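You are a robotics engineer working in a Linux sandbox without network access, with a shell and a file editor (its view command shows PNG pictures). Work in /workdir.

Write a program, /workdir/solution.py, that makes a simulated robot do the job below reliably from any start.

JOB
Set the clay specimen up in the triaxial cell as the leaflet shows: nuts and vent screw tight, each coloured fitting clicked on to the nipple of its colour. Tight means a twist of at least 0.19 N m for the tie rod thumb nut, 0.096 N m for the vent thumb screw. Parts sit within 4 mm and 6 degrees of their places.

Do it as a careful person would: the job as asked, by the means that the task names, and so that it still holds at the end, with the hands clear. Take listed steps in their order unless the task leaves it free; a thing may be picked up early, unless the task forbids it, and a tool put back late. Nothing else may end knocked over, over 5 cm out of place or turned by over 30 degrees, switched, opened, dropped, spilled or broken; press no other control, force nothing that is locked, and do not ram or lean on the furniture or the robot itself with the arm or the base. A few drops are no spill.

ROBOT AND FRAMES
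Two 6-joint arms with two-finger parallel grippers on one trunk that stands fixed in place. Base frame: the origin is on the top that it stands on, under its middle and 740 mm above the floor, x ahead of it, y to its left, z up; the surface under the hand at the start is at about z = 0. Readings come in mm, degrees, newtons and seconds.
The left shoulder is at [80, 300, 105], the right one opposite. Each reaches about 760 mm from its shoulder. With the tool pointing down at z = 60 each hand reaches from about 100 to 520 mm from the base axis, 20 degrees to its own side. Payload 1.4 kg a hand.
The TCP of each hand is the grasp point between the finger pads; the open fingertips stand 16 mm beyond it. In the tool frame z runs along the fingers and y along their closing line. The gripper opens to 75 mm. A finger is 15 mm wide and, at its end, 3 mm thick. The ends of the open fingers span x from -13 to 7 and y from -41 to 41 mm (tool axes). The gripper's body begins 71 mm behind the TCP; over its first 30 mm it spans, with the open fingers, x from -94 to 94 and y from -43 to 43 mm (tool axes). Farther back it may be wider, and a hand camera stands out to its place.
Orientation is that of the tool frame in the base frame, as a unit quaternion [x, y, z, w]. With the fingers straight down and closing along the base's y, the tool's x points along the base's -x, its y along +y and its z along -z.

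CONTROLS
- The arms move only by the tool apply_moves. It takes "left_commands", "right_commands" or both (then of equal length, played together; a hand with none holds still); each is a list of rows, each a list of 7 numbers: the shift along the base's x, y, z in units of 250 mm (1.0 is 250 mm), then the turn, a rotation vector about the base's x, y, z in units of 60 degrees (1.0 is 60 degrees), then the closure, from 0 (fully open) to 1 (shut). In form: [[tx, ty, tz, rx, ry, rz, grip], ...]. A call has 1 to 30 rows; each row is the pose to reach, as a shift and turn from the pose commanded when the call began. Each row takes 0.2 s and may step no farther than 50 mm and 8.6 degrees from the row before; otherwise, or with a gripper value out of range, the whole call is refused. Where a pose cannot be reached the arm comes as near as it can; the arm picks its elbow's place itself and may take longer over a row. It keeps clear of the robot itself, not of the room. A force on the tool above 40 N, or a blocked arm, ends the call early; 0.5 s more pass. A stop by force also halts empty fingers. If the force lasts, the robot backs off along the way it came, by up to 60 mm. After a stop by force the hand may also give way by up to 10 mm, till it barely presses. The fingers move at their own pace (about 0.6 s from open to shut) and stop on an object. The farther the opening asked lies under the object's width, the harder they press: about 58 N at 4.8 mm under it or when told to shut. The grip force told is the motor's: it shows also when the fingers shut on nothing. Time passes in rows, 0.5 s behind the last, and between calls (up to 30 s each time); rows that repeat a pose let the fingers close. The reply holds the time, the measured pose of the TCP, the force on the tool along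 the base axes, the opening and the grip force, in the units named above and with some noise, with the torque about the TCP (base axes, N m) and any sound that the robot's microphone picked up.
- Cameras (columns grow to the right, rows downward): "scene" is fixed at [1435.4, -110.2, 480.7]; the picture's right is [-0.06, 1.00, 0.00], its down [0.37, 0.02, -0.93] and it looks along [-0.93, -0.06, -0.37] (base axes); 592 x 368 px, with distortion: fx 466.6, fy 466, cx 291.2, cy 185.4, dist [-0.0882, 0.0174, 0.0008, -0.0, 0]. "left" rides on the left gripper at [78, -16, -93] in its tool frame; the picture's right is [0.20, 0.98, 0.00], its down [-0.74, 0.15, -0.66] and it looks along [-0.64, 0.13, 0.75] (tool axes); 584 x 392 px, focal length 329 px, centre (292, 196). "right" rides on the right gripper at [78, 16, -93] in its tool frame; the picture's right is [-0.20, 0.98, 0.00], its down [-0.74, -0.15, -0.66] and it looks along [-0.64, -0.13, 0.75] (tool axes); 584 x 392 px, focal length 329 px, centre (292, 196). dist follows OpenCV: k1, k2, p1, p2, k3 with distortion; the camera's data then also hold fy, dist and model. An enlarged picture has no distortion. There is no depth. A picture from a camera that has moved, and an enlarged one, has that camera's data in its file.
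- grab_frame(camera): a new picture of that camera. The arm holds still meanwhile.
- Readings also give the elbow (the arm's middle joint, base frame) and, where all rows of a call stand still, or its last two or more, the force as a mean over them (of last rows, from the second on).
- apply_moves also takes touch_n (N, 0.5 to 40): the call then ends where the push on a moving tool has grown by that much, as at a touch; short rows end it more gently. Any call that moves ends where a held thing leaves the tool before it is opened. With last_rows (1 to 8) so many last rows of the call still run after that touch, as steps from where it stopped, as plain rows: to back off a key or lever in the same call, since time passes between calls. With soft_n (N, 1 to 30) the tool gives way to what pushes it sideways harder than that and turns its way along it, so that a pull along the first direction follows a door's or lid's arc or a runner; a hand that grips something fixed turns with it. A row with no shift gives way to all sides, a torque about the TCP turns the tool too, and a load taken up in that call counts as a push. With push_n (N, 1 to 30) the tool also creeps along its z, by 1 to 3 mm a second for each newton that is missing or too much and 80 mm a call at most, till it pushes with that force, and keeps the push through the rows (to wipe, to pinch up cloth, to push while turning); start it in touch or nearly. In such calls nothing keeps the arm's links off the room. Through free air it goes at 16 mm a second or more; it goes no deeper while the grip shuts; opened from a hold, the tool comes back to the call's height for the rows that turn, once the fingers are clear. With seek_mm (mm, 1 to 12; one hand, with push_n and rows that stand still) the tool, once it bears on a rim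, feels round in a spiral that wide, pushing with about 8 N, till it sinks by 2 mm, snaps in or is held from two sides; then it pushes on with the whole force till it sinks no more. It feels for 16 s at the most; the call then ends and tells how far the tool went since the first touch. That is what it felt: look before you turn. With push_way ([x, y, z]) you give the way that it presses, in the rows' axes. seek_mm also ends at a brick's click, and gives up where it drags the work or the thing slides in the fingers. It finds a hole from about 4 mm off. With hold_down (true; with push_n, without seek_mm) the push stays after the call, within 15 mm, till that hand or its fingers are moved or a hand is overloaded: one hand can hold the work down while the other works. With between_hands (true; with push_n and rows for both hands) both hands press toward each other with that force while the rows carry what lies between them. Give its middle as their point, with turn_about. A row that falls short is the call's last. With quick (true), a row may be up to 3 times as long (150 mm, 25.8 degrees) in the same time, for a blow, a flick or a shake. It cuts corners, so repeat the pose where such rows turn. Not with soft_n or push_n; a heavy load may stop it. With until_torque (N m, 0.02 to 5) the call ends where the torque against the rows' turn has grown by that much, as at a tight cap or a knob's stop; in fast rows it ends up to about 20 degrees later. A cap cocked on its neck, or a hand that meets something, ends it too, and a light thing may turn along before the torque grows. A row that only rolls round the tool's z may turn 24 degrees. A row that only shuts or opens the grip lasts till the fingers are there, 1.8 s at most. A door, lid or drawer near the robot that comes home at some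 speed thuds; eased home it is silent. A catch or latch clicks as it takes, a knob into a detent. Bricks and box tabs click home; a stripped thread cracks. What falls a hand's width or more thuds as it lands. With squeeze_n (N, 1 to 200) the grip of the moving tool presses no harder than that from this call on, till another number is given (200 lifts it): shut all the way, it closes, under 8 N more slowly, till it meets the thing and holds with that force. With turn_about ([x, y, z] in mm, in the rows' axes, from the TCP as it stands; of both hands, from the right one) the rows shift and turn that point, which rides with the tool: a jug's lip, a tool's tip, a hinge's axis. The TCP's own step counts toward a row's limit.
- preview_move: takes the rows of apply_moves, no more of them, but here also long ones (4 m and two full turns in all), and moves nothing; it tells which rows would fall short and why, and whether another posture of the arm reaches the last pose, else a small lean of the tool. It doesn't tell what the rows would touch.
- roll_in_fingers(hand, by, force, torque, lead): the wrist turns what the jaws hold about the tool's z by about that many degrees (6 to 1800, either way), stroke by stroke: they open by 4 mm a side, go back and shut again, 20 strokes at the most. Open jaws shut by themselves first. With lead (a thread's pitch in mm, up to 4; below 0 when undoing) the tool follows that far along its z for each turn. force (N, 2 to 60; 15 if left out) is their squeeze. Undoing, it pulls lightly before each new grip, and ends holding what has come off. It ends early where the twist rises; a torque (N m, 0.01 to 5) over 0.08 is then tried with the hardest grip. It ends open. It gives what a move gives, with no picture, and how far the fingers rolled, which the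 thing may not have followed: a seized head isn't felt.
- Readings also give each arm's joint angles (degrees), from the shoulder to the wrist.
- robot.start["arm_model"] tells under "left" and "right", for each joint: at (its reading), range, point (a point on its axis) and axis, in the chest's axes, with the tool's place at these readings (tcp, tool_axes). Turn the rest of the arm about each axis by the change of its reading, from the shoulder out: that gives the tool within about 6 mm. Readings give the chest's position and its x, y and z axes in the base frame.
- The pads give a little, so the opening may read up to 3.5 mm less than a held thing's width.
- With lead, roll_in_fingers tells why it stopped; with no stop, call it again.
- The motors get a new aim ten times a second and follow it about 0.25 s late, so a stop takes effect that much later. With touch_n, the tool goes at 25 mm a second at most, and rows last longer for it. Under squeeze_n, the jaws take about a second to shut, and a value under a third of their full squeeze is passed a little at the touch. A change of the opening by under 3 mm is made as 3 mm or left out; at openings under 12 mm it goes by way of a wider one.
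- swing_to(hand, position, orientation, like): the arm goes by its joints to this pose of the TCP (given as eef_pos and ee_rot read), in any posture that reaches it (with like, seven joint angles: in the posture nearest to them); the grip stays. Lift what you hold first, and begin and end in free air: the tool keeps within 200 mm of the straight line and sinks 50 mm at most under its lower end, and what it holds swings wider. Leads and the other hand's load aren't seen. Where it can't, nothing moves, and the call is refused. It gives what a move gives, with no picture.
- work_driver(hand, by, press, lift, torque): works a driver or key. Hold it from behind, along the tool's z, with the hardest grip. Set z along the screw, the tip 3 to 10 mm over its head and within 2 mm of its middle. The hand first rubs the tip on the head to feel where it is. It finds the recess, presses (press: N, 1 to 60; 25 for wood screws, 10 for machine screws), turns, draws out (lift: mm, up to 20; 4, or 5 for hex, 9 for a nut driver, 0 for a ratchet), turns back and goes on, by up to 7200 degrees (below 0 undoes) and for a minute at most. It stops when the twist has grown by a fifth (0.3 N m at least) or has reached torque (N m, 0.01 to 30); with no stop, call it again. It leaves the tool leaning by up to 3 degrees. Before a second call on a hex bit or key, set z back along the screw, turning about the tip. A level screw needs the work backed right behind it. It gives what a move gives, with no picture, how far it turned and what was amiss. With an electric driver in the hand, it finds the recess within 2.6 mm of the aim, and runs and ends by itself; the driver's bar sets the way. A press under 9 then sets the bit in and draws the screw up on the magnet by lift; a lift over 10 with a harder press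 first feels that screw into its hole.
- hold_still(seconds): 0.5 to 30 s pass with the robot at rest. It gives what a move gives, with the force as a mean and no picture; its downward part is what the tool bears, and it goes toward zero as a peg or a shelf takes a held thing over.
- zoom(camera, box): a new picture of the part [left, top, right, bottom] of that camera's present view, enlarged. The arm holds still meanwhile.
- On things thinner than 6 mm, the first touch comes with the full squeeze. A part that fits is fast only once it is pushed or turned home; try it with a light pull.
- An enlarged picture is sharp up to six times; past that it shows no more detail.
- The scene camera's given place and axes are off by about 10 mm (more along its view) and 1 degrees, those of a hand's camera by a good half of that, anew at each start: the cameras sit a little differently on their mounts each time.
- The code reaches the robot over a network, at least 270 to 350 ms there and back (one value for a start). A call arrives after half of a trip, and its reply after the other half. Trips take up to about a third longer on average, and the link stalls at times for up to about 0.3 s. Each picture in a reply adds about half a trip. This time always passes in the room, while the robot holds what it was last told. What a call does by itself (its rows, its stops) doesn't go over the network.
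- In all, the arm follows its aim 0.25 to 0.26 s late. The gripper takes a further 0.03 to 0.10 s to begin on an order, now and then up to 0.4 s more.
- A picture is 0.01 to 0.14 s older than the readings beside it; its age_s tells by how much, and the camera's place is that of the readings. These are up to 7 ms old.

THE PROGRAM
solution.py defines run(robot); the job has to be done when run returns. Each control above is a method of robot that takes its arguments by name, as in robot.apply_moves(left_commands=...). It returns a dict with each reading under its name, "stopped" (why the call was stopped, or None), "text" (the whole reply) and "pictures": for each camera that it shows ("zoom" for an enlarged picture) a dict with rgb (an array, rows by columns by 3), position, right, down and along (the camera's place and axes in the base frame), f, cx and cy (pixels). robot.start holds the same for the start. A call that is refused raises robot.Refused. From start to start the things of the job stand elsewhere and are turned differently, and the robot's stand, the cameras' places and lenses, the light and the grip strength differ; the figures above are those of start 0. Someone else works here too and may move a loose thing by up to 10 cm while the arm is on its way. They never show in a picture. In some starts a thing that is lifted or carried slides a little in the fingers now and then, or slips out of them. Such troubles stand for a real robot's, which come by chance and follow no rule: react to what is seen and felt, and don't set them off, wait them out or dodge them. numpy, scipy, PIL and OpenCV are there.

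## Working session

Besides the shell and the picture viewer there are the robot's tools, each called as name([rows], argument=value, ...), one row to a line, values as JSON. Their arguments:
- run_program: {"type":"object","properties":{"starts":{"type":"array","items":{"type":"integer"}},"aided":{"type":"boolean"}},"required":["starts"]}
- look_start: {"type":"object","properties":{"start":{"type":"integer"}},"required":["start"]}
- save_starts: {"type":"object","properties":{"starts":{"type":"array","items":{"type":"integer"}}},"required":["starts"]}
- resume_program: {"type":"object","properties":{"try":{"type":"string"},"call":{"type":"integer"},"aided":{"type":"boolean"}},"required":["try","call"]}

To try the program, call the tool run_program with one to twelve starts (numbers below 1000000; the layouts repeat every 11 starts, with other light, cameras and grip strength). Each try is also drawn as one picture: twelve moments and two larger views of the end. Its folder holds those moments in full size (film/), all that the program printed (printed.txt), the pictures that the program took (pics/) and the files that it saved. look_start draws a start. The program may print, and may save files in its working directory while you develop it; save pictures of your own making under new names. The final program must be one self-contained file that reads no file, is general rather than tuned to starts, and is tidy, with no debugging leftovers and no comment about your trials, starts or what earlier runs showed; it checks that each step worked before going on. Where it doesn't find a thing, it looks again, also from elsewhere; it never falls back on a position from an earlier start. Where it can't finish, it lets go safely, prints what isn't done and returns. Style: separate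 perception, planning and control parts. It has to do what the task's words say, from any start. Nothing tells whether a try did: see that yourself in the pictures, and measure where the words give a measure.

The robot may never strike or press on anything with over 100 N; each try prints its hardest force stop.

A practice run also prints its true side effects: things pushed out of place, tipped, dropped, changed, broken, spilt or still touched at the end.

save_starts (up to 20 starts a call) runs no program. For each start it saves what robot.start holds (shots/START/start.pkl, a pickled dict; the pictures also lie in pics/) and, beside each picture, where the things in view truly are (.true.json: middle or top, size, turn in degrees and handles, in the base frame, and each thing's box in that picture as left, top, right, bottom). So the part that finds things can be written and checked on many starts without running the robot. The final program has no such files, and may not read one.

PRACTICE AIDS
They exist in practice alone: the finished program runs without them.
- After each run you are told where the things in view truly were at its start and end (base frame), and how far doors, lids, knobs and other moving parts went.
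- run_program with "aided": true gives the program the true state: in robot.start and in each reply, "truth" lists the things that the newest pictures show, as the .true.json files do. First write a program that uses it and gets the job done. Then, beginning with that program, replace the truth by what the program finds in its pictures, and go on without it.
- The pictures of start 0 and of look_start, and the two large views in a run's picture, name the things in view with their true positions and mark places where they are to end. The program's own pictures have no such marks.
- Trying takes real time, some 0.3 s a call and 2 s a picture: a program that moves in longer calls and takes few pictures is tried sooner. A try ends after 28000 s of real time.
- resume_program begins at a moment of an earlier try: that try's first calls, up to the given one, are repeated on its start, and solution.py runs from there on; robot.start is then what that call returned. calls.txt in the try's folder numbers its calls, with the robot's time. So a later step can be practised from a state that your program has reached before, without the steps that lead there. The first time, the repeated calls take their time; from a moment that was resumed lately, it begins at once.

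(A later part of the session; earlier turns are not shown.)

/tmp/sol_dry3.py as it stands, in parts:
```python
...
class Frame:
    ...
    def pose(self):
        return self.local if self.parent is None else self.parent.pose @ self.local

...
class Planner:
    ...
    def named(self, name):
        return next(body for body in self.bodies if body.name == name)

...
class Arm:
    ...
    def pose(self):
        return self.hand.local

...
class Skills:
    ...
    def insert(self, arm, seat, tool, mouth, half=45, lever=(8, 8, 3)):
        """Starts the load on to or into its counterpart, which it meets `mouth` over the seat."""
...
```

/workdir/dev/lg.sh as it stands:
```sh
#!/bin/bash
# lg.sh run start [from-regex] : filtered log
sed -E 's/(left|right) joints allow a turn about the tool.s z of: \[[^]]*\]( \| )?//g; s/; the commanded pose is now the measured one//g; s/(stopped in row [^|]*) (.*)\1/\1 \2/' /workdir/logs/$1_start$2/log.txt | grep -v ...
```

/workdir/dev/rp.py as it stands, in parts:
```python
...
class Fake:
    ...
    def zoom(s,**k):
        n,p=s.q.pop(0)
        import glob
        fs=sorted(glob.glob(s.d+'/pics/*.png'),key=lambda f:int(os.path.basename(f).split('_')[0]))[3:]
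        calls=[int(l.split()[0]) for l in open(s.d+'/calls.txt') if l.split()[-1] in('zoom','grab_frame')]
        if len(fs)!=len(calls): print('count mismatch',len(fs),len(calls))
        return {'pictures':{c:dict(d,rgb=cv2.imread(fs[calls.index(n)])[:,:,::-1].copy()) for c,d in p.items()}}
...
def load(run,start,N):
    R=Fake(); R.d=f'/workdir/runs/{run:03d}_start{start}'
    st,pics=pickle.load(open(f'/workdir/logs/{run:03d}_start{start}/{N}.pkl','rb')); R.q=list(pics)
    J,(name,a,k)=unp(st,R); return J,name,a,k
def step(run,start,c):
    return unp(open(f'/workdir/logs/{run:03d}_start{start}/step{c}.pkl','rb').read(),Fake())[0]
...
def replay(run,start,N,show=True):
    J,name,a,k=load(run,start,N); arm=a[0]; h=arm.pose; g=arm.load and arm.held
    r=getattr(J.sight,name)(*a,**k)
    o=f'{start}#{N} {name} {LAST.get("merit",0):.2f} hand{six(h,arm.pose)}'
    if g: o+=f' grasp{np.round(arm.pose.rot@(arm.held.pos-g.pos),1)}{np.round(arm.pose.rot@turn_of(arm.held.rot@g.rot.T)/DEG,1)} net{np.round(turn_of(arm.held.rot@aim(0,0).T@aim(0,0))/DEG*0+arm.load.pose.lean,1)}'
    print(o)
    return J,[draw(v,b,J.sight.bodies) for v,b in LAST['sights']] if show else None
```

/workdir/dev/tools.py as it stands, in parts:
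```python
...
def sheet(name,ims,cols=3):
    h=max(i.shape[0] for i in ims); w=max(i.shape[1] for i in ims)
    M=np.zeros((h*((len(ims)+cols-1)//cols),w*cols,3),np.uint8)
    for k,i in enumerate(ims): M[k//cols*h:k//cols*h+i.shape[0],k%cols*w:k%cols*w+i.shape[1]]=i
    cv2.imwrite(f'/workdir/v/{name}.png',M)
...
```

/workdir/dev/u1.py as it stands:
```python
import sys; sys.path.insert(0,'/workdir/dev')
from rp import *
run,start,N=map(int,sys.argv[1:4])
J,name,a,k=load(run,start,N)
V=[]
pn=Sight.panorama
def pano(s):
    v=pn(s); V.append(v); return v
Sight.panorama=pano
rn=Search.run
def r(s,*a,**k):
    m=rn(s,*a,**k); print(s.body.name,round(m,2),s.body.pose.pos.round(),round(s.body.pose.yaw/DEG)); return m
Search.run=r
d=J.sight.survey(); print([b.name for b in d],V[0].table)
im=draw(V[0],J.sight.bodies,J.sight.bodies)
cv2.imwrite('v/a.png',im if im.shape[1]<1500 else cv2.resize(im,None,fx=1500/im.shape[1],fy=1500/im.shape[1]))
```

View /workdir/v/a.png

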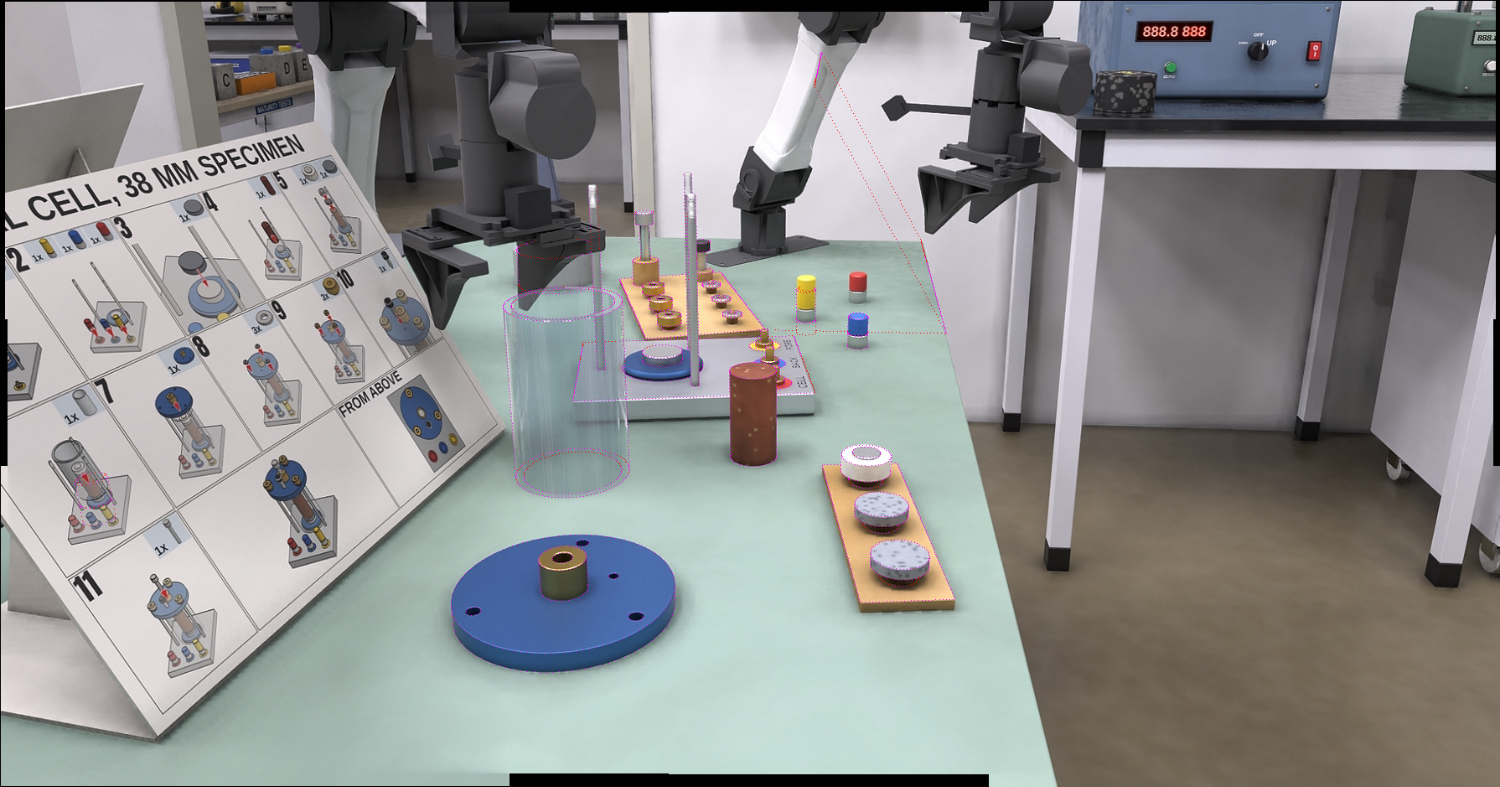

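```bash
cd /workdir; grep -h -o "survey#1 .*doubtful \[[^]]*\]" logs/06[345]_*/log.txt | sed 's/.*doubtful//' | sort | uniq -c; grep -E 'survey|search|!!!|##' logs/065_start358/log.txt | cut -c1-200 | head -24; ls shots | wc -l; cat shots/0/pics/*scene*.true.json 2>/dev/null | python3 -c "
import json,sys
d=json.load(sys.stdin); 
for t in (d if isinstance(d,list) else d.get('things',[])): print(t['name'],end='; ')"
```

```text
      1  ['leaflet', 'red']
      1  ['red']
     31  []
## find_parts() try0 t0 c0 real0
  survey#1 c12  [] 14s doubtful ['red'] head specimen base yellow red blue chamber
  search#2 c68 False [0.96] 9s red[0. 0. 0.]0
  search#3 c82 False [0.96] 10s red[0. 0. 0.]0
  search#4 c97 False [0.96] 10s red[0. 0. 0.]0
  search#5 c112 False [0.96] 12s red[0. 0. 0.]0
  search#6 c127 False [0.96] 11s red[0. 0. 0.]0
  !!! the red is not to be seen anywhere find_parts>find_again 
## find_parts() try1 t176 c127 real279
  survey#7 c139  [] 23s doubtful ['leaflet', 'red'] head specimen base yellow red blue chamber
  !!! there is no free way for the left arm find_parts>calibrate>travel>stand_aside>travel 
## find_parts() try2 t224 c142 real336
  survey#8 c154  [] 23s doubtful ['leaflet', 'red'] head specimen base yellow red blue chamber
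  !!! there is no free way for the left arm find_parts>calibrate>travel>stand_aside>travel 
## find_parts() try3 t258 c157 real395
  survey#9 c169  [] 24s doubtful ['leaflet', 'red'] head specimen base yellow red blue chamber
  !!! there is no free way for the left arm find_parts>calibrate>travel>stand_aside>travel 
## find_parts() try4 t292 c172 real451
  survey#10 c184  [] 34s doubtful ['leaflet', 'red'] head specimen base yellow red blue chamber
  search#11 c238 False [0.92] 9s red[0. 0. 0.]0
  search#12 c252 False [0.94] 9s red[0. 0. 0.]0
  search#13 c267 False [0.95] 9s red[0. 0. 0.]0
  search#14 c282 False [0.97] 11s red[0. 0. 0.]0
  search#15 c297 False [0.97] 11s red[0. 0. 0.]0
11
triaxial cell base; porous disc; porous disc; triaxial specimen; loading pad; cell chamber; cell head; loading ram; tie rod thumb nut; tie rod thumb nut; tie rod thumb nut; vent thumb screw; cell line coupler; back line coupler; pore pressure sensor; leaflet; 
```

```bash
cd /workdir; export OMP_NUM_THREADS=1; timeout 300 python3 dev/u1.py 65 358 1
```

```text
head 0.63 [ 668. -358.  -14.] 128
specimen 0.86 [575. -24.  -1.] 0
base 0.72 [ 402. -142.    0.] 128
leaflet 0.78 [ 383. -531.    0.] 137
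rest 0.73 [ 720. -174.    1.] 134
tray 0.65 [194. -21.   1.] 143
yellow 0.53 [336. 151.  -0.] 0
red 0.12 [609. -51.   0.] 0
blue 0.78 [408. 112.   0.] 0
chamber 0.71 [ 475. -302.    0.] 0
red 0.12 [611. -52.   1.] 0
['red'] [191.85 215.37 192.4 ]
```

View /workdir/v/a.png

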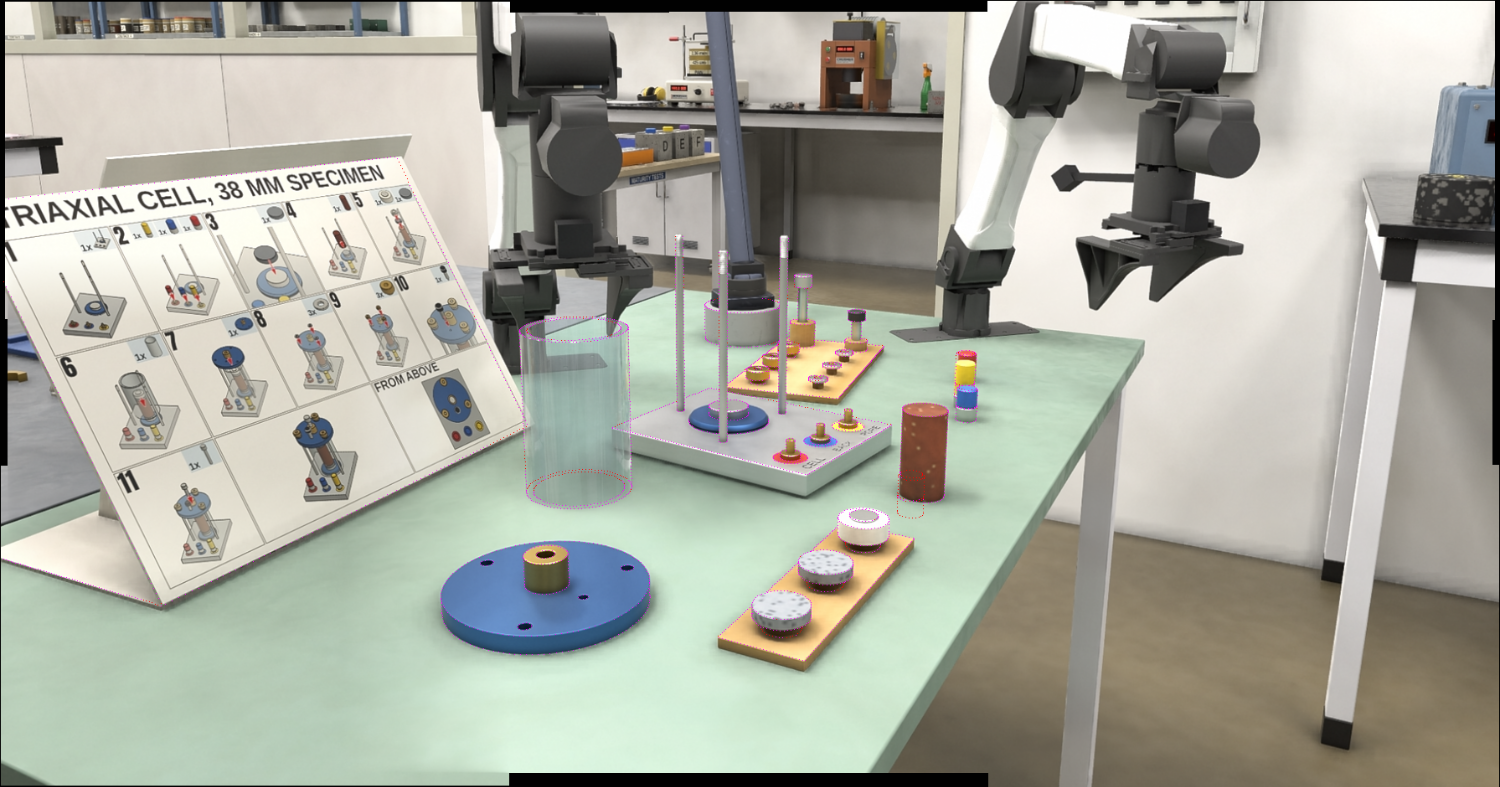

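```bash
cd /workdir; W=200 dev/lg.sh 065 356 '## set_head' '## set_washer' | head -50
```

```text
## set_head() try0 t832 c592 real900
  at l[349.8 296.4 294.6] miss[-0.  -1.  -1.3] c593 w75.0 
  at r[ 612.1 -373.5   67.5] miss[-2.  -0.6  1.5] c596 w50.4 
  look#57 c599 True [0.92] 1s hand[2.8 0.2 0.5][0.1 0.2 0.2] head[ 2.5 -0.4  0.3]0
  settle 1.0 8,-1.3 -0.1,-1.4,-0.5 1.6,-1.2,0.9 0.0,0.2,-1.4 0.2,0.1,-0.9
  shut 29.6 miss[ 0.   0.4 -1. ] F52.6
  close_on head az0 t52 True
  in_hand#58 c608  [] 0s grasp[ 0.3 -0.1  0.8][-0.3  0.1 -0.2]
  at r[ 549.9 -295.6   48.4] miss[-3.3  1.5 -4.4] c609 w29.6 
  in_hand#59 c610  [] 0s grasp[ 0. -0.  0.][-0.  -0.1 -0.3]
  settle 2.9 4 -1.2,-0.0,-2.9 0.7,-0.3,-2.1 -0.1,-0.5,-3.2 -1.1,-0.7,-2.6
  press 1.5 miss[-1.1  0.9 -1.9] F[ 2.8  0.1 -3.8] tilt52/52 -1.1,-0.6,-1.1 0.6,0.7,2.0 1.1,0.7,2.9
  press 0 miss[-0.9  0.4  0.6] F[-1.6  0.8 -0.6] tilt52/52 
  released head at [ 554.1 -304.6    0. ] off[-0.9  0.4  0. ] t887
  at r[ 529.8 -308.5   67.3] miss[-3.3  0.5  0.3] c625 w50.6 
  look#60 c628 True [0.94] 1s hand[ 1.5 -0.1  0.5][0.1 0.1 0.1] head[1.6 0.8 0.3]1
  settle 0.7 -0.3,-1.2,0.1 -0.2,0.1,0.6
  shut 29.4 miss[-0.2  0.5  0.6] F53.3
  close_on head az12 t45 True
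  in_hand#61 c634  [] 0s grasp[ 0.3 -0.   0.3][-0.3  0.   0.4]
  at r[ 408.3 -118.6  240.1] miss[-5.  -2.4 -6.5] c635 w29.4 
  at l[424.4 106.2 242.8] miss[1.8 1.8 0.6] c637 w75.0 
  place_hand#62 c639  [0.86] 0s hand[ 2.3 -1.6 -1.1][-0.1  0.1 -0.1]
  in_hand#63 c640  [] 0s grasp[ 0.1 -0.  -0.1][-0.   0.1 -0. ]
  look#64 c647 True [0.89] 1s hand[ 3.8  1.1 -0.6][0.  0.  0.2] grasp[ 0.  -0.   0.3][-0.1 -0.2 -0. ]
  insert -1.4,1.8,-3.6 -0.8,1.9,-3.0 -0.7,1.4,-2.6 2.8,1.2,-0.0 0.4,-0.6,0.3 -0.6,-1.3,-0.4 -0.7,-1.2,0.3 -0.2,-1.1,1.8 0.0,-0.8,-0.1 0.2,-0.4,-0.0 0.5,-0.2,-0.0 0.8,0.1,0.1 0.6,0.1,0.9 0.2,0.0,0.4
  descend -0.5,0.3,0.5 0.1,0.3,0.6 -0.4,0.0,1.1 -0.3,0.3,0.5 -0.5,0.2,0.1 -0.3,0.3,0.6
  press 2 miss[-0.2 -0.1 -0.2] F[ 1.4  1.7 -1.1] tilt45/45 
  press 0 miss[-0.1  0.2  1.3] F[1.1 0.6 1.7] tilt45/45 
  released head at [ 419.6 -118.2  164. ] off[-0.1  0.2  0. ] t953
  look#65 c672 True [0.83] 1s hand[-1.2 -0.3 -0.1][-0.  -0.6  0.1] head[-0.4  0.2 -0.1]0
## set_washer(0,) try0 t956 c672 real1033
```

```bash
cd /workdir; W=170 dev/lg.sh 065 354 "## pile('specimen" '!!! a pose' | head -22; echo; W=170 dev/lg.sh 065 362 "## park('specimen" '## end' | head -50
```

```text
## pile('specimen', 46.0) try0 t567 c368 real669
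  at r[597.1 -67.1 108.4] miss[-0.2 -0.8  0.1] c371 w55.6 
  look#32 c374 True [0.94] 0s hand[-0.7  0.2  1.3][ 0.1 -0.4 -0.3] specimen[ 0.3 -0.5  0.1]-0
  settle 0.9 0.7,-0.2,0.5 0.6,-0.2,-0.7
  shut 37.8 miss[ 0.8  0.5 -3.1] F6.8
  close_on specimen az48 t43 True
  in_hand#33 c380  [] 0s grasp[1. 1. 0.][ 0.2 -0.4 -0. ]
  call381 t598 heard: thud, thud | stopped in row 7 (right hand): the held thing left the tool
  !!! the specimen slipped out of the fingers pile>install>put_on_pile>stack>go>travel>follow>play>pause>feel_load 
## pile('specimen', 46.0) try1 t600 c382 real693
  search#34 c397 False [0.0] 5s specimen[0. 0. 0.]0
  search#35 c411 False [0.0] 6s specimen[0. 0. 0.]0
  search#36 c425 False [0.0] 6s specimen[0. 0. 0.]0
  at r[ 259.2 -163.1  162.7] miss[1.5 1.5 2.4] c427 w74.5 
  search#37 c441 False [0.84] 10s specimen[0. 0. 0.]0
  call442 t673 right hand out of reach, approached as far as the arm can: row 9 (row 9: the arm can't take that pose from this posture; short by 21.0 mm and 3.0 degrees)
  !!! a pose was out of reach pile>install>put_on_pile>bring>fetch>find_again>travel>follow>play 
## pile('specimen', 46.0) try2 t674 c443 real833
  search#38 c458 False [0.0] 5s specimen[0. 0. 0.]0
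  search#39 c472 False [0.0] 6s specimen[0. 0. 0.]0
  search#40 c486 False [0.0] 5s specimen[0. 0. 0.]0
  at r[ 260.  -164.3  159.8] miss[ 2.2  0.2 -0.6] c488 w74.5 

## park('specimen',) try0 t311 c198 real382
  at r[623.5 -86.1 106.5] miss[-0.7  0.3  0.5] c200 w55.4 
  look#17 c203 True [0.97] 1s hand[-0.8  0.4  1.2][-0.1 -0.1 -0.1] specimen[0.1 0.  0.2]-0
  settle 1.5 8,-3.2 -0.2,-0.4,-1.7 -0.2,-0.3,-1.7 1.5,0.7,0.2 1.2,0.8,0.6
  shut 37.8 miss[0.7 1.2 0.3] F6.2
  close_on specimen az36 t59 True
  in_hand#18 c212  [] 0s grasp[ 0.8  0.4 -0.2][-0.1  0.1  0. ]
  call213 t340 stopped in row 13 (right hand): the held thing left the tool
  !!! the specimen slipped out of the fingers park>stand>go>travel>follow>play>pause>feel_load 
## park('specimen',) try1 t342 c214 real410
  search#19 c229 True [0.0] 5s specimen[24.8  0.5 18.6]-163
  at l[351.9 299.6 294.2] miss[ 1.9 -0.4 -0.8] c230 w33.9 
  search#20 c245 True [0.0] 5s specimen[ 0.2 -0.1  0. ]-180
  at l[351.8 299.5 294. ] miss[ 1.8 -0.4 -1. ] c246 w33.9 
  search#21 c261 True [0.0] 5s specimen[ 0.2 -0.1  0. ]-0
  at l[351.7 299.5 293.8] miss[ 1.7 -0.4 -1.2] c262 w33.9 
  search#22 c277 True [0.0] 5s specimen[ 0.1 -0.1 -0. ]-0
  at l[351.6 299.4 293.7] miss[ 1.6 -0.5 -1.3] c278 w33.9 
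  !!! the specimen could not be gripped park>fetch 
## park('specimen',) try2 t409 c278 real511
  at l[351.6 299.4 293.7] miss[ 1.6 -0.5 -1.3] c279 w33.9 
  search#23 c294 True [0.0] 5s specimen[ 0.1 -0.1  0. ]-0
  at l[351.6 299.4 293.7] miss[ 1.6 -0.5 -1.3] c295 w33.9 
  search#24 c310 True [0.0] 5s specimen[ 0.2 -0.2 -0. ]-0
  at l[351.2 299.5 294.1] miss[ 1.2 -0.5 -0.9] c311 w33.9 
  search#25 c326 True [0.0] 5s specimen[ 0.1 -0.   0. ]-0
  at l[351.3 299.5 294.5] miss[ 1.3 -0.4 -0.5] c327 w33.9 
  !!! the specimen could not be gripped park>fetch 
## park('specimen',) try3 t460 c327 real581
  at l[351.6 299.5 294.6] miss[ 1.6 -0.4 -0.4] c328 w33.9 
  search#26 c343 True [0.0] 5s specimen[0.  0.1 0. ]-0
  at l[351.7 299.5 294.6] miss[ 1.7 -0.4 -0.4] c344 w33.9 
  search#27 c359 True [0.0] 5s specimen[ 0. -0. -0.]0
  at l[351.7 299.5 294.7] miss[ 1.7 -0.5 -0.3] c360 w33.9 
  search#28 c375 True [0.0] 5s specimen[ 0. -0. -0.]-0
  at l[351.7 299.5 294.8] miss[ 1.8 -0.5 -0.2] c376 w33.9 
  !!! the specimen could not be gripped park>fetch 
## park('specimen',) try4 t512 c376 real650
  at l[351.7 299.5 294.8] miss[ 1.8 -0.5 -0.2] c377 w33.9 
  search#29 c392 True [0.0] 5s specimen[ 0.1 -0.   0. ]0
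  at l[351.7 299.5 294.8] miss[ 1.8 -0.5 -0.2] c393 w33.9 
  search#30 c408 True [0.0] 5s specimen[-0. -0. -0.]0
  at l[351.7 299.5 294.8] miss[ 1.8 -0.5 -0.2] c409 w33.9 
  search#31 c424 True [0.0] 5s specimen[ 0. -0.  0.]0
  at l[351.7 299.5 294.8] miss[ 1.8 -0.5 -0.2] c425 w33.9 
  !!! the specimen could not be gripped park>fetch 
## park('specimen',) try5 t563 c425 real731
  at l[351.7 299.5 294.8] miss[ 1.8 -0.5 -0.2] c426 w33.9 
  search#32 c441 True [0.0] 5s specimen[-0.  0. -0.]-0
  at l[351.7 299.5 294.8] miss[ 1.8 -0.5 -0.2] c442 w33.9 
```

```bash
cd /workdir; export OMP_NUM_THREADS=1; cat src/g_plan.py; cat > /tmp/u2.py <<'EOF'
import sys,glob,re; sys.path.insert(0,'/workdir/dev')
from rp import *
for run,s,c in ((65,362,214),(65,354,382)):
    J=step(run,s,c); b=J.plan.named('specimen'); print(s,'hand',J.right.pose.pos,'held foot',(J.right.pose@J.right.grasp.local)((0,0,-50)),'origin',J.right.origin.pose.pos,'home',b.home.pose.pos)
EOF
python3 /tmp/u2.py
```

```text
# =====================================================================================
# Planning: clearances and paths
# =====================================================================================
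FINGERS = {sign: finger_shape(sign) for sign in (1, -1)}
PALMS = {side: palm_shape(side) for side in SIDE_SIGN}
LINKS = [Shape().drum(55, -55, length + 55) for length in (UPPER_ARM, norm(FOREARM), WRIST_DROP)]
FULL_OPENING = 75.0
LINK_RADIUS, OWN_RADIUS = 39.0, 62.0


class Space:
    """The room that one arm has among the bodies, with a given opening and load.

    `load` is a shape and its pose in the tool's frame. The hand may touch the bodies in
    `by_hand` and the load those in `by_load` (None there stands for the table).
    """

    def __init__(self, model, bodies, opening, load=None, by_hand=(), by_load=()):
        self.model, self.by_hand = model, by_hand
        self.movers = [(FINGERS[sign], Pose(None, (0, sign * opening / 2, 0)), by_hand) for sign in FINGERS]
        self.movers.append((PALMS[model.side], Pose(), ()))
        if load:
            self.movers.append((*load, by_load))
        self.bodies = [(body, body.pose.inverse(), body.pose(body.shape.skin)) for body in bodies]
        self.tops = [skin[:, 2].max() for _, _, skin in self.bodies]
        self.middles = np.array([body.middle for body in bodies])
        self.extents = np.array([body.shape.extent for body in bodies])

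    def hand_gap(self, tool, limit):
        """How near the hand and its load come to anything, if it is nearer than the limit."""
        for shape, local, allowed in self.movers:
            pose = tool @ local
            points, back = pose(shape.skin), pose.inverse()
            if None not in allowed:
                limit = min(limit, points[:, 2].min())
            apart = np.linalg.norm(self.middles - pose(shape.middle), axis=1) - self.extents - shape.extent
            for i in np.flatnonzero(apart < limit):
                body, inverse, skin = self.bodies[i]
                if body not in allowed:
                    limit = min(body.shape.gap(inverse(points), limit), shape.gap(back(skin), limit))
        return limit

    def sight_gap(self, eye, point, limit):
        """How near a line of sight comes to anything that the hand may not touch."""
        line = np.linspace(eye, point + 22 * unit(eye - point), 14)
        near = np.linalg.norm(self.middles - line[7], axis=1) - self.extents < norm(eye - point) / 2 + limit
        for body, inverse, _ in (self.bodies[i] for i in np.flatnonzero(near)):
            if body not in self.by_hand:
                limit = body.shape.gap(inverse(line), limit)
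        return limit

    def gap(self, joints, limit):
        tool, (root, shoulder, elbow, bend, wrist, _), axes = self.model.chain(joints)
        knee = elbow + np.cross(bend - elbow, axes[2]) / 10
        ends = ((shoulder, elbow, 6), (elbow - 10 * axes[2], elbow + 10 * axes[2], 2), (knee, bend, 9),
                (bend, wrist, 3), (wrist, wrist + 50 * unit(np.cross(axes[2], bend - wrist)), 2))
        links = np.vstack([np.linspace(*end) for end in ends])
        near = min(limit + LINK_RADIUS, links[:, 2].min())
        lowest = links[:, 2].min()
        for (body, inverse, _), top in zip(self.bodies, self.tops):
            if top > lowest - near:
                near = body.shape.gap(inverse(links), near)
        near -= LINK_RADIUS
        if joints[2] > 110:
            own = np.vstack([np.linspace(root * (1, 1, 0), root, 4), np.linspace(shoulder, elbow, 9)])
            near = PALMS[self.model.side].gap(tool.inverse()(own), near + OWN_RADIUS) - OWN_RADIUS
        return self.hand_gap(tool, near)

    def ease(self, poses):
        """How freely the arm takes all these poses: about 1 at best, and under 0 if it cannot."""
        room, gap, postures = 18.0, 16.0, []
        for pose in poses:
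            postures.append(self.model.solve(pose))
            room = min(room, self.model.room(postures[-1]) - 1)
            if room < 0:
                return -1.0
        for joints in postures:
            gap = self.gap(joints, gap)
            if gap < 2:
                return -1.0
        room, gap = room / 18, (gap - 2) / 14
        twisted = max(abs(joints[4] - 90) / 250 + abs(joints[5]) / 500 for joints in postures)
        return min(room, gap) * (0.8 + 0.1 * (room + gap) - twisted)

    def sweep(self, a, b):
        """About how far any part of the hand moves between two postures."""
        return float(np.abs(b - a) @ (600, 600, 520, 330, 260, 150)) * DEG

    def passable(self, a, b, margin):
        """Whether the straight way between two postures keeps the margin that each posture needs."""
        length, done = max(self.sweep(a, b), 1e-6), 0.0
        while done < length:
            joints = a + (b - a) * done / length
            gap, needed = self.gap(joints, 90), margin(joints)
            if gap < needed:
                return False
            done += max(gap - needed / 2, 5)
        return True

    def route(self, start, goal, wanted):
        """Postures that lead from start to goal in straight steps, or None.

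        The margin grows from what there is at the two ends to the wanted one.
        """
        ends = [(end, self.gap(end, wanted + 1) - 1) for end in (start, goal)]

        def margin(joints):
            return min(wanted, *(gap + 0.08 * self.sweep(joints, end) for end, gap in ends))

        if self.passable(start, goal, margin):
            return [start, goal]
        chance = np.random.default_rng(0)
        trees = [[[start]], [[goal]]]
        for turn in range(600):
            own, other = trees[turn % 2], trees[1 - turn % 2]
            wish = start + (goal - start) * chance.uniform(-0.2, 1.2)
            wish = wish + chance.normal((0, -14, -5, 0, 0, 0), (15, 15, 15, 20, 15, 25)) * (1 + turn / 200)
            wish = np.clip(wish, JOINT_LOW + (8, 8, 20, 8, 8, 8), JOINT_HIGH - 8)
            branch = min(own, key=lambda path: self.sweep(path[-1], wish))
            step = branch[-1] + (wish - branch[-1]) * min(1, chance.uniform(60, 400) / self.sweep(branch[-1], wish))
            too_high = self.model.chain(step)[0].pos[2] > 500
            if too_high or self.gap(step, 50) < wanted or not self.passable(branch[-1], step, margin):
                continue
            own.append(branch + [step])
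            facing = min(other, key=lambda path: self.sweep(path[-1], step))
            if self.passable(step, facing[-1], margin):
                path = own[-1] + facing[::-1]
                return self.straighten(path[::-1] if turn % 2 else path, margin)
        return None

    def straighten(self, path, margin):
        if len(path) <= 2:
            return path
        last = next((i for i in range(len(path) - 1, 1, -1) if self.passable(path[0], path[i], margin)), 1)
        return [path[0]] + self.straighten(path[last:], margin)
362 hand [461.02  83.08  98.22] held foot [471.49  89.54  35.07] origin [644.42 -71.72   0.23] home [0. 0. 0.]
354 hand [586.82  -8.8  294.89] held foot [607.99  14.2  240.52] origin [611.55 -51.31   0.07] home [0. 0. 0.]
```

```bash
cd /workdir; cat src/f_hand.py | sed -n '1,134p'; cat src/e_kin.py
```

```text
def finger_shape(sign):
    """One finger in the tool's axes, with its pad at y = 0."""
    named = dict(tip=(6.2, -0.36, 15.4), heel=(-6.1, -0.24, 14.7), tip_back=(6.2, 2.82, 15.4),
                 heel_back=(-6.1, 2.82, 14.7), front=(6.7, 2.73, -46.8), rear=(-47.2, 1.6, -31.8),
                 rear_back=(-47.7, 12.8, -31.8), bend=(6.1, 7.7, -11.6), rib=(6.1, 20.4, -41.8))
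    at = {name: np.multiply(point, (1, sign, 1)) for name, point in named.items()}
    root = np.multiply([(7, 3, -62), (7, 26, -62), (7, 26, -50), (-60, 26, -50), (-60, 3, -62), (-60, 26, -62)],
                       (1, sign, 1))
    shape = Shape().block([point for name, point in at.items() if name != 'rib'])
    shape.block([at['bend'], at['front'], at['rear'], at['rear_back'], *root])
    for a, b in (('tip', 'front'), ('heel', 'rear'), ('tip', 'heel'), ('tip_back', 'bend'),
                 ('bend', 'rib'), ('tip', 'tip_back')):
        trim = unit(at[b] - at[a]) * (1.5 if norm(at[b] - at[a]) > 8 else 0.7)
        shape.lines.append((at[a] + trim, at[b] - trim))
    tail = [(x, y * sign, z) for x, z in ((-48, -32), (-60, -62), (-93, -53), (-93, -62)) for y in (8, 25)]
    return shape.block(tail)


def palm_shape(side):
    """The gripper's rails and motor and the camera on its stalk, in the tool's axes."""
    shape = Shape().box((-88, -44, -86), (0, 44, -58), edges=False)
    shape.box((-98, -17, -114), (-70, 17, -86), edges=False).drum(30, -195, -86, (-44, 0))
    cube = camera_mount(side)([(x, y, z) for x in (-13, 13) for y in (-11, 11) for z in (-26, -2)])
    stalk = [np.add(end, (0, y, z)) for end in (cube.mean(axis=0), (-44, 0, -120)) for y in (-4, 4) for z in (-4, 4)]
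    return shape.block(cube).block(stalk)


class ArmModel:
    """Where the tool truly is for given joint readings, learnt from the hand camera's pictures.

    The unknowns come in sixes: the tool's seat on the wrist, the arm's seat on the table,
    the joints' zeros, their give under load and their play. The last three are a shift of
    the tool that the joints make up between them.
    """
    MEAN = np.r_[np.zeros(18), 0, 0.045, 0.08, 0.33, 0.8, 0.3, 0.13, 0.01, 0.01, 0.02, 0.03, 0.02, 0, 0, 0]
    SIGMA = np.r_[0.8, 0.8, 0.8, 0.5, 0.5, 0.5, 4, 4, 2, 0.8, 0.8, 0.5, 1.5, 1.0, 1.5, 4.0, 2.5, 3.0,
                  1e-3, 0.02, 0.05, 0.1, 0.5, 0.3, 0.05, 0.02, 0.02, 0.03, 0.03, 0.03, 16, 12, 6]
    UNITS = np.array([1, 1, 1, DEG, DEG, DEG])
    SCATTER = spread(0.5, 0.09)
    STRAIGHTEST = 40.0

    def __init__(self, side):
        self.side = side
        self.adopt(self.MEAN)
        self.covariance = np.diag(self.SIGMA ** 2)
        self.samples = []

    def torques(self, joints, load=0.0):
        tool, points, axes = arm_chain(self.side, joints)
        masses = np.array([0, 1.2, 0.9, 0.45, 0.4, 0.6, load])
        middles = np.vstack([points[0], (points[1:4] + points[2:5]) / 2,
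                             tool([(-44, 0, -160), (-44, 0, -85), (0, 0, 0)])])
        moments = np.array([masses[j:] @ (middles[j:] - points[j]) for j in range(6)])
        return 9.81e-3 * (moments[:, 0] * axes[:, 1] - moments[:, 1] * axes[:, 0])

    def shares(self, joints):
        """The joints' turns that shift the tool by a millimetre along each axis."""
        lever = levers(self.side, joints)
        return lever @ np.linalg.inv(lever.T @ lever + 0.012 ** 2 * np.eye(6))[:, :3] / 1000 / DEG

    def adopt(self, values):
        foot = Pose(None, arm_root(self.side) * (1, 1, 0))
        self.values, self.zeros, self.give, self.shift = values, values[12:18], values[18:24], values[30:]
        self.tool_seat = Pose().nudged(values[:6] * self.UNITS)
        self.trim = Pose()
        self.arm_seat = foot.nudged(values[6:12] * self.UNITS) @ foot.inverse()
        stretched = np.array([0, 60, self.STRAIGHTEST, 30, 90, 0])
        self.elbow_limit = self.STRAIGHTEST + max(self.shares(stretched)[2] @ self.shift, -8)

    def factors(self, joints, slack=np.zeros(6), load=0.0, push=0.0):
        """How the true joint angles change with the unknowns."""
        return np.hstack([np.eye(6), np.diag(self.torques(joints, load) - push), -np.diag(slack), self.shares(joints)])

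    def true_joints(self, joints, factors):
        return joints + factors @ self.values[12:]

    def predict(self, joints, factors):
        """The tool's true pose and how it changes, along its own axes, with the unknowns."""
        tool, points, axes = arm_chain(self.side, self.true_joints(joints, factors))
        tool = tool @ self.tool_seat

        def turning(about, directions):
            return DEG * np.c_[np.cross(directions, tool.pos - about) @ tool.rot, directions @ tool.rot].T

        slopes = np.hstack([np.diag(self.UNITS), np.r_[tool.rot.T, np.zeros((3, 3))],
                            turning(arm_root(self.side) * (1, 1, 0), np.eye(3)), turning(points, axes) @ factors])
        return self.arm_seat @ tool, slopes

    def doubt(self, joints, factors):
        slopes = self.predict(joints, factors)[1]
        return slopes @ self.covariance @ slopes.T + self.SCATTER

    def learn(self, joints, factors, seen, information):
        """Adds a pose of the tool that a picture gave and estimates the unknowns again."""
        weight = np.linalg.solve(np.eye(6) + information @ self.SCATTER, information)
        self.samples.append((joints, factors, seen, weight))
        for _ in range(3):
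            total, pull = np.diag(self.SIGMA ** -2.0), (self.MEAN - self.values) / self.SIGMA ** 2
            for joints, factors, seen, weight in self.samples:
                pose, slopes = self.predict(joints, factors)
                miss = pose.step_to(seen)
                if len(self.samples) > 4:
                    weight = weight / (1 + miss @ weight @ miss / 25)
                total += slopes.T @ weight @ slopes
                pull += slopes.T @ weight @ miss
            self.covariance = np.linalg.inv(total)
            self.adopt(self.values + self.covariance @ pull)

    def chain(self, true):
        """The tool's pose and the joints' places and axes for true joint angles."""
        tool, points, axes = arm_chain(self.side, true)
        return self.arm_seat @ tool @ self.tool_seat @ self.trim, self.arm_seat(points), axes

    def solve(self, pose):
        """The true joint angles that give the tool this pose, or None."""
        return solve_joints(self.side, self.arm_seat.inverse() @ pose @ (self.tool_seat @ self.trim).inverse())

    def reading(self, true, load=0.0, push=0.0):
        """What the joints read, play aside, at these true angles."""
        joints = true - self.zeros
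        for _ in range(20):
            miss = true - self.true_joints(joints, self.factors(joints, load=load, push=push))
            joints = joints + miss
            if np.abs(miss).max() < 0.01 or joints[2] < self.STRAIGHTEST - 6:
                break
        return joints

    def room(self, true):
        """How many degrees a posture is from the joints' stops and from a straight elbow."""
        if true is None:
            return -90.0
        return min(joint_room(true), joint_room(true - self.zeros), true[2] - self.elbow_limit)


# =====================================================================================
# The arms' kinematics (joint angles in degrees, without the unused third reading)
# =====================================================================================
SIDE_SIGN = {'left': -1, 'right': 1}
JOINT_LOW = np.array([-148.0, -88, 2, -88, 2, -118])
JOINT_HIGH = np.array([173.0, 118, 175, 88, 178, 118])
POINTING_DOWN = np.diag([-1.0, 1, -1])
UPPER_ARM, FOREARM, WRIST_DROP = 264.0, np.array([245.0, 0, 60]), 74.0
WRIST_TO_TCP = np.array([-44.0, 0, -166.25])


def arm_root(side):
    return np.array([60.0, -300.0 * SIDE_SIGN[side], 105.0])


def arm_chain(side, joints):
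    """The tool's pose, and a point on and the direction of each joint's axis."""
    sign, q = SIDE_SIGN[side], np.asarray(joints) * DEG
    r1 = rot_z(sign * q[0])
    r2 = r1 @ rot_y(q[1])
    r3 = r2 @ rot_y(q[2] - np.pi / 2)
    r4 = r3 @ rot_y(q[3] - np.pi / 2)
    r5 = r4 @ rot_x(-sign * (q[4] - np.pi / 2))
    r6 = r5 @ rot_z(-sign * q[5])
    shoulder = arm_root(side) + 20 * r1[:, 0]
    elbow = shoulder + UPPER_ARM * r2[:, 2]
    bend = elbow + r3 @ FOREARM
    wrist = bend - WRIST_DROP * r4[:, 2]
    points = np.array([arm_root(side), shoulder, elbow, bend, wrist, wrist])
    axes = np.array([sign * UP, r1[:, 1], r1[:, 1], r1[:, 1], -sign * r4[:, 0], -sign * r5[:, 2]])
    return Pose(r6 @ POINTING_DOWN, wrist + r6 @ WRIST_TO_TCP), points, axes


def tool_pose(side, joints):
    return arm_chain(side, joints)[0]


def levers(side, joints, point=(0, 0, 0)):
    """For each joint, its torque per newton at a point of the tool's frame and per newton metre."""
    tool, points, axes = arm_chain(side, joints)
    return np.c_[np.cross(axes, tool(point) - points) / 1000, axes]


def tool_slopes(side, joints, point=(0, 0, 0)):
    """How a point of the tool's frame shifts and the tool turns for a degree of each joint."""
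    return levers(side, joints, point).T * np.repeat((1000, 1), 3)[:, None] * DEG


def solve_joints(side, pose):
    """The joint angles, elbow up, for a pose of the tool; None where it is too far."""
    sign, r6 = SIDE_SIGN[side], pose.rot @ POINTING_DOWN
    wrist = pose.pos - r6 @ WRIST_TO_TCP - arm_root(side)
    swing = bearing(wrist)
    rest = rot_z(-swing) @ r6
    pitch = np.arctan2(rest[0, 2], rest[2, 2])
    out = np.hypot(wrist[0], wrist[1]) - 20 + WRIST_DROP * np.sin(pitch)
    up = wrist[2] + WRIST_DROP * np.cos(pitch)
    fore = norm(FOREARM)
    cosine = (out ** 2 + up ** 2 - UPPER_ARM ** 2 - fore ** 2) / (2 * UPPER_ARM * fore)
    if abs(cosine) > 1:
        return None
    fold = np.arccos(cosine)
    q2 = np.arctan2(out, up) - np.arctan2(fore * np.sin(fold), UPPER_ARM + fore * cosine)
    q3 = fold + np.arctan2(FOREARM[2], FOREARM[0])
    return np.array([sign * swing, q2, q3, wrap(pitch + np.pi - q2 - q3),
                     np.pi / 2 + sign * np.arcsin(np.clip(rest[1, 2], -1, 1)),
                     -sign * np.arctan2(rest[1, 0], rest[1, 1])]) / DEG


def joint_room(joints):
    return float(min((joints - JOINT_LOW).min(), (JOINT_HIGH - joints).min()))


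def aim(azimuth, tilt):
    """The tool turned `tilt` degrees from straight down towards `azimuth`, closing line level.

    The camera is on the side away from the azimuth; a negative tilt brings it on top.
    """
    return rot_z(azimuth * DEG) @ rot_y(-tilt * DEG) @ POINTING_DOWN


def camera_mount(side):
    """The hand camera's nominal pose in the tool's frame."""
    s = SIDE_SIGN[side]
    along = unit([-0.6428, -0.1315 * s, 0.7547])
    right = unit([-0.2004 * s, 0.9797, 0])
    return Pose(np.c_[right, np.cross(along, right), along], (78.0, 16.0 * s, -93.0))
```

```bash
cd /workdir; W=190 dev/lg.sh 065 352 '## set_head' '## set_washer' | grep -B4 -A7 'left the tool'; echo; grep -B3 -A6 'call960' logs/065_start352/log.txt | cut -c1-190; echo; grep -B9 -A9 'chamber slipped' logs/065_start360/log.txt | cut -c1-190
```

```text
  look#57 c628 True [0.97] 0s hand[ 0.4 -1.1  2.2][ 0.1 -0.1  0.2] head[0.4 0.1 0.2]0
  settle 1.6 -0.6 1.5,1.0,-0.8 1.0,-0.8,-0.7 1.0,-0.7,-0.4 -0.3,-1.0,-1.2
  shut 29.4 miss[-0.4 -0.4 -1.3] F57.6
  close_on head az-18 t50 True
  call636 t918 stopped in row 11 (right hand): the held thing left the tool
  !!! the head slipped out of the fingers set_head>install>put_head>start_on>bring>fetch>pick>line>follow>play>pause>feel_load 
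## set_head() try1 t920 c637 real1040
  at r[ 568.3 -357.9   86.8] miss[-0.1  0.3  1.8] c640 w74.9 
  search#58 c654 True [0.93] 2s head[-21.4   2.4  -0. ]-1
  at r[ 644.6 -380.9   63.3] miss[-2.4  1.5 -2.9] c656 w49.9 
  look#59 c659 True [0.98] 1s hand[ 1.  -0.8  2.4][-0.  -0.1  0.2] head[1.  0.4 0.3]0
  settle 0.4 -0.3,-0.8,-0.5 -0.2,-0.9,-0.5 -0.1,-0.9,-0.9 0.1,0.4,-0.2

  settle 1.6 .3,-1.6 -0.5,0.4,-1.3 0.1,0.4,-1.5 0.0,0.3,-1.5 0.1,0.4,-1.5
  shut 25.9 miss[ 0.2  0.1 -1.5] F15.9
  close_on nut az54 t42 True
  call960 t1413 stopped in row 6 (right hand): the held thing left the tool
  !!! the nut slipped out of the fingers start_nut>install>put_screw>start_on>bring>fetch>pick>line>follow>play>pause>feel_load 
## start_nut(1,) try1 t1414 c961 real1715
  search#99 c976 True [0.94] 7s nut[ 1.4 -4.3  8. ]-145
  at r[220.2 -57.3  64.1] miss[-0.5  1.2  2. ] c979 w41.6 
  look#100 c982 True [0.84] 1s hand[ 4.3 -0.5 -1.3][-0.1 -0.2 -0.3] nut[-0.3 -0.2  0.2]0
  settle 0.6 1.2,-0.2,0.1 -0.2,0.3,-0.5

## park('chamber',) try0 t422 c275 real571
  at r[ 518.1 -196.   201.4] miss[ 1.6 -2.2  0.4] c277 w28.4 
  look#27 c280 True [0.94] 1s hand[-2.1 -1.   0.8][ 0.  -0.1  0.2] chamber[-1.5  0.3  0.2]-0
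  settle 0.5 0.2,-0.9,-0.0 0.1,-0.9,-0.2 -0.1,-0.3,-0.4
  shut 7.5 miss[-0.  -0.4 -0.7] F55.5
  close_on chamber az12 t55 True
  in_hand#28 c286  [] 0s grasp[0. 0. 0.][0. 0. 0.]
  at r[333.4 141.2 164.5] miss[-1.4 -3.  -1.9] c287 w4.6 
  in_hand#29 c287  [] 0s grasp[0. 0. 0.][0. 0. 0.]
  !!! the chamber slipped out of the fingers park>stand>lower>line>follow>play>feel_load 
## park('chamber',) try1 t447 c288 real594
  at r[274.2  13.8 158.5] miss[-1.4 -0.4 -0.9] c290 w74.5 
  search#30 c304 True [0.93] 3s chamber[-5.7 -7.9  0. ]-48
  at r[321.9 121.  201.6] miss[ 0.5 -0.8  0.6] c306 w27.9 
  look#31 c309 False [0.29] 1s hand[0. 0. 0.][0. 0. 0.] chamber[0. 0. 0.]0
  close_on chamber az60 t55 False
  at r[268.7   7.4 159.6] miss[-1.2  1.1  0.2] c311 w75.0 
  search#32 c325 True [0.93] 3s chamber[31.1 64.4 -0. ]0
  at r[351.7 184.1 199.3] miss[-0.9 -2.1 -1.7] c327 w28.4 
```

```bash
cd /workdir; W=210 dev/lg.sh 065 360 "## connect('red" "## connect('blue" | head -48
```

```text
## connect('red',) try0 t87 c51 real175
  at l[414.1 179.4  67. ] miss[ 0.3 -0.   0.3] c53 w40.0 
  look#2 c56 True [0.97] 1s hand[ 1.5 -0.5  0.8][ 0.1  0.4 -0.2] red[-0.6  0.2 -0.1]-0
  settle 0.7 -0.1,0.4,-0.6
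  shut 19.9 miss[-0.6  0.4 -2. ] F54.7
  close_on red az-30 t40 True
  in_hand#3 c61  [] 1s grasp[ 1.5 -0.6  2.4][ 2.1  1.2 -0. ]
  at l[550.  -13.1  78.6] miss[-0.1 10.6 -2.2] c62 w19.4 
  in_hand#4 c63  [] 1s grasp[-1.7  0.8  2.7][-0.2 -1.1 -0. ]
  look#5 c69 True [0.57] 2s hand[0.1 2.6 1.6][ 0.3 -0.2  0.5] grasp[-0.4 -0.9  4.3][4.7 9.2 0.3]
  !!! the red is caught on its way down connect>insert>check_free -0.6,10.5,6.6 -0.3,9.7,8.4 0.5,8.7,8.6 16.4,2.8,5.5
## connect('red',) try1 t127 c70 real220
  at l[553.8 -19.2  70.1] miss[-1.1  0.1 -2.4] c71 w19.2 
  in_hand#6 c72  [] 1s grasp[0. 0. 0.][0. 0. 0.]
  look#7 c78 False [0.5] 2s hand[0.4 2.1 0.4][-0.2 -0.   0.3] grasp[ 1.2 -1.5  0.7][-5.8 -4.1  0.1]
  !!! the cell is not seen where it should be connect>insert>insist -0.9,-0.3,3.4 -0.6,-0.3,4.8 -0.7,-0.3,4.6
  at l[420.9 171.5  37.4] miss[-1.8 -1.9  0.1] c79 w19.2 
  in_hand#8 c80  [] 1s grasp[0. 0. 0.][0. 0. 0.]
  settle 8.7 -4.0,8.9 6.3,-3.9,7.7 5.9,-3.4,6.4 6.1,-3.2,6.1 6.2,-2.6,5.6
  press 1.5 miss[ 5.5 -2.7  3.3] F[-0.9 -0.5  0.4] tilt46/44 6.1,-2.6,6.8 6.1,-2.4,8.1 6.9,-2.7,9.5
  press 0 miss[ 3.8 -2.3  0.9] F[ 1.2 -0.8 -0.9] tilt45/44 
  released red at [434.4 167.3  -0.1] off[ 3.8 -2.3  0. ] t160
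  PUT BACK
## connect('red',) try2 t162 c93 real265
  at l[418.3 178.   65.9] miss[ 0.2 -1.1 -0.7] c95 w38.2 
  look#9 c98 False [0.15] 2s hand[0. 0. 0.][0. 0. 0.] red[0. 0. 0.]0
  close_on red az-36 t40 False
  at l[371.2 182.2 133.1] miss[ 0.6  0.1 -1.7] c100 w75.0 
  search#10 c114 True [0.93] 4s red[-31.6  12.5  10.4]146
  at l[423.5 169.1  66.1] miss[ 0.8 -2.7  1.4] c116 w40.0 
  look#11 c119 True [0.85] 1s hand[ 1.9 -0.5  0.6][ 0.1  0.6 -0.2] red[-0.2 -0.1 -0.2]-180
  settle 0.7 -0.5,-1.5,0.9 0.2,-1.0,0.8 0.5,0.5,-0.1
  shut 19.6 miss[ 0.3  1.  -1.3] F54.7
  close_on red az-22 t15 True
  in_hand#12 c126  [] 0s grasp[ 0.9 -0.3  0.1][ 0.2  0.6 -0.1]
  at l[375.8  64.5  41.5] miss[-0.7  1.7 -1.6] c127 w19.6 
  in_hand#13 c128  [] 0s grasp[ 0.  -0.3  0.7][-0.9  0.5  0.3]
  settle 0.3 0.2,-0.0,-0.3
  press 1.5 miss[-0.3 -0.1  0.4] F[ 1.3 -0.8  1.2] tilt16/16 0.3,-0.2,0.3 0.3,0.0,0.5 0.1,-0.3,0.0 -0.9,0.1,-0.0 -0.2,-0.0,1.6
  press 0 miss[-0.5  0.2  0.8] F[0.2 0.1 0.5] tilt16/16 
  released red at [367.2  44.8  10.5] off[0. 0. 0.] t223
  at l[312.2  81.9 134. ] miss[-0.3  1.3 -0.8] c141 w74.6 
  search#14 c155 True [0.9] 5s red[ 2.4 -1.4  0. ]-180
  at l[381.6  70.5  63.1] miss[-1.1  0.8 -0.8] c157 w39.6 
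  look#15 c160 True [0.85] 1s hand[ 1.7 -0.4  1.6][ 0.  -0.1  0.3] red[ 0.2  0.6 -0.1]-178
  settle 0.7 0.6,-0.3,-0.1
  shut 19.6 miss[ 0.3 -0.2 -0.2] F54.5
  close_on red az64 t-32.21310382907694 True
```

```bash
cd /workdir; export OMP_NUM_THREADS=1; cat > dev/pv.py <<'EOF'
"""pv.py run start N... : raw pictures of logged looks, small sheet"""
import sys; sys.path.insert(0,'/workdir/dev')
from rp import *
run,start=map(int,sys.argv[1:3]); ims=[]
for N in map(int,sys.argv[3:]):
    J,name,a,k=load(run,start,N); R=J.sight.robot
    for _ in range(min(len(R.q),3)):
        for c,p in R.zoom()['pictures'].items():
            im=cv2.resize(p['rgb'][:,:,::-1],(480,316),interpolation=cv2.INTER_AREA); cv2.putText(im,f'{N} {name}',(3,14),0,.5,(0,0,255),1); ims.append(im)
sheet('a',ims,3)
EOF
python3 dev/pv.py 65 360 3 4 5 7
```

```text
(no output)
```

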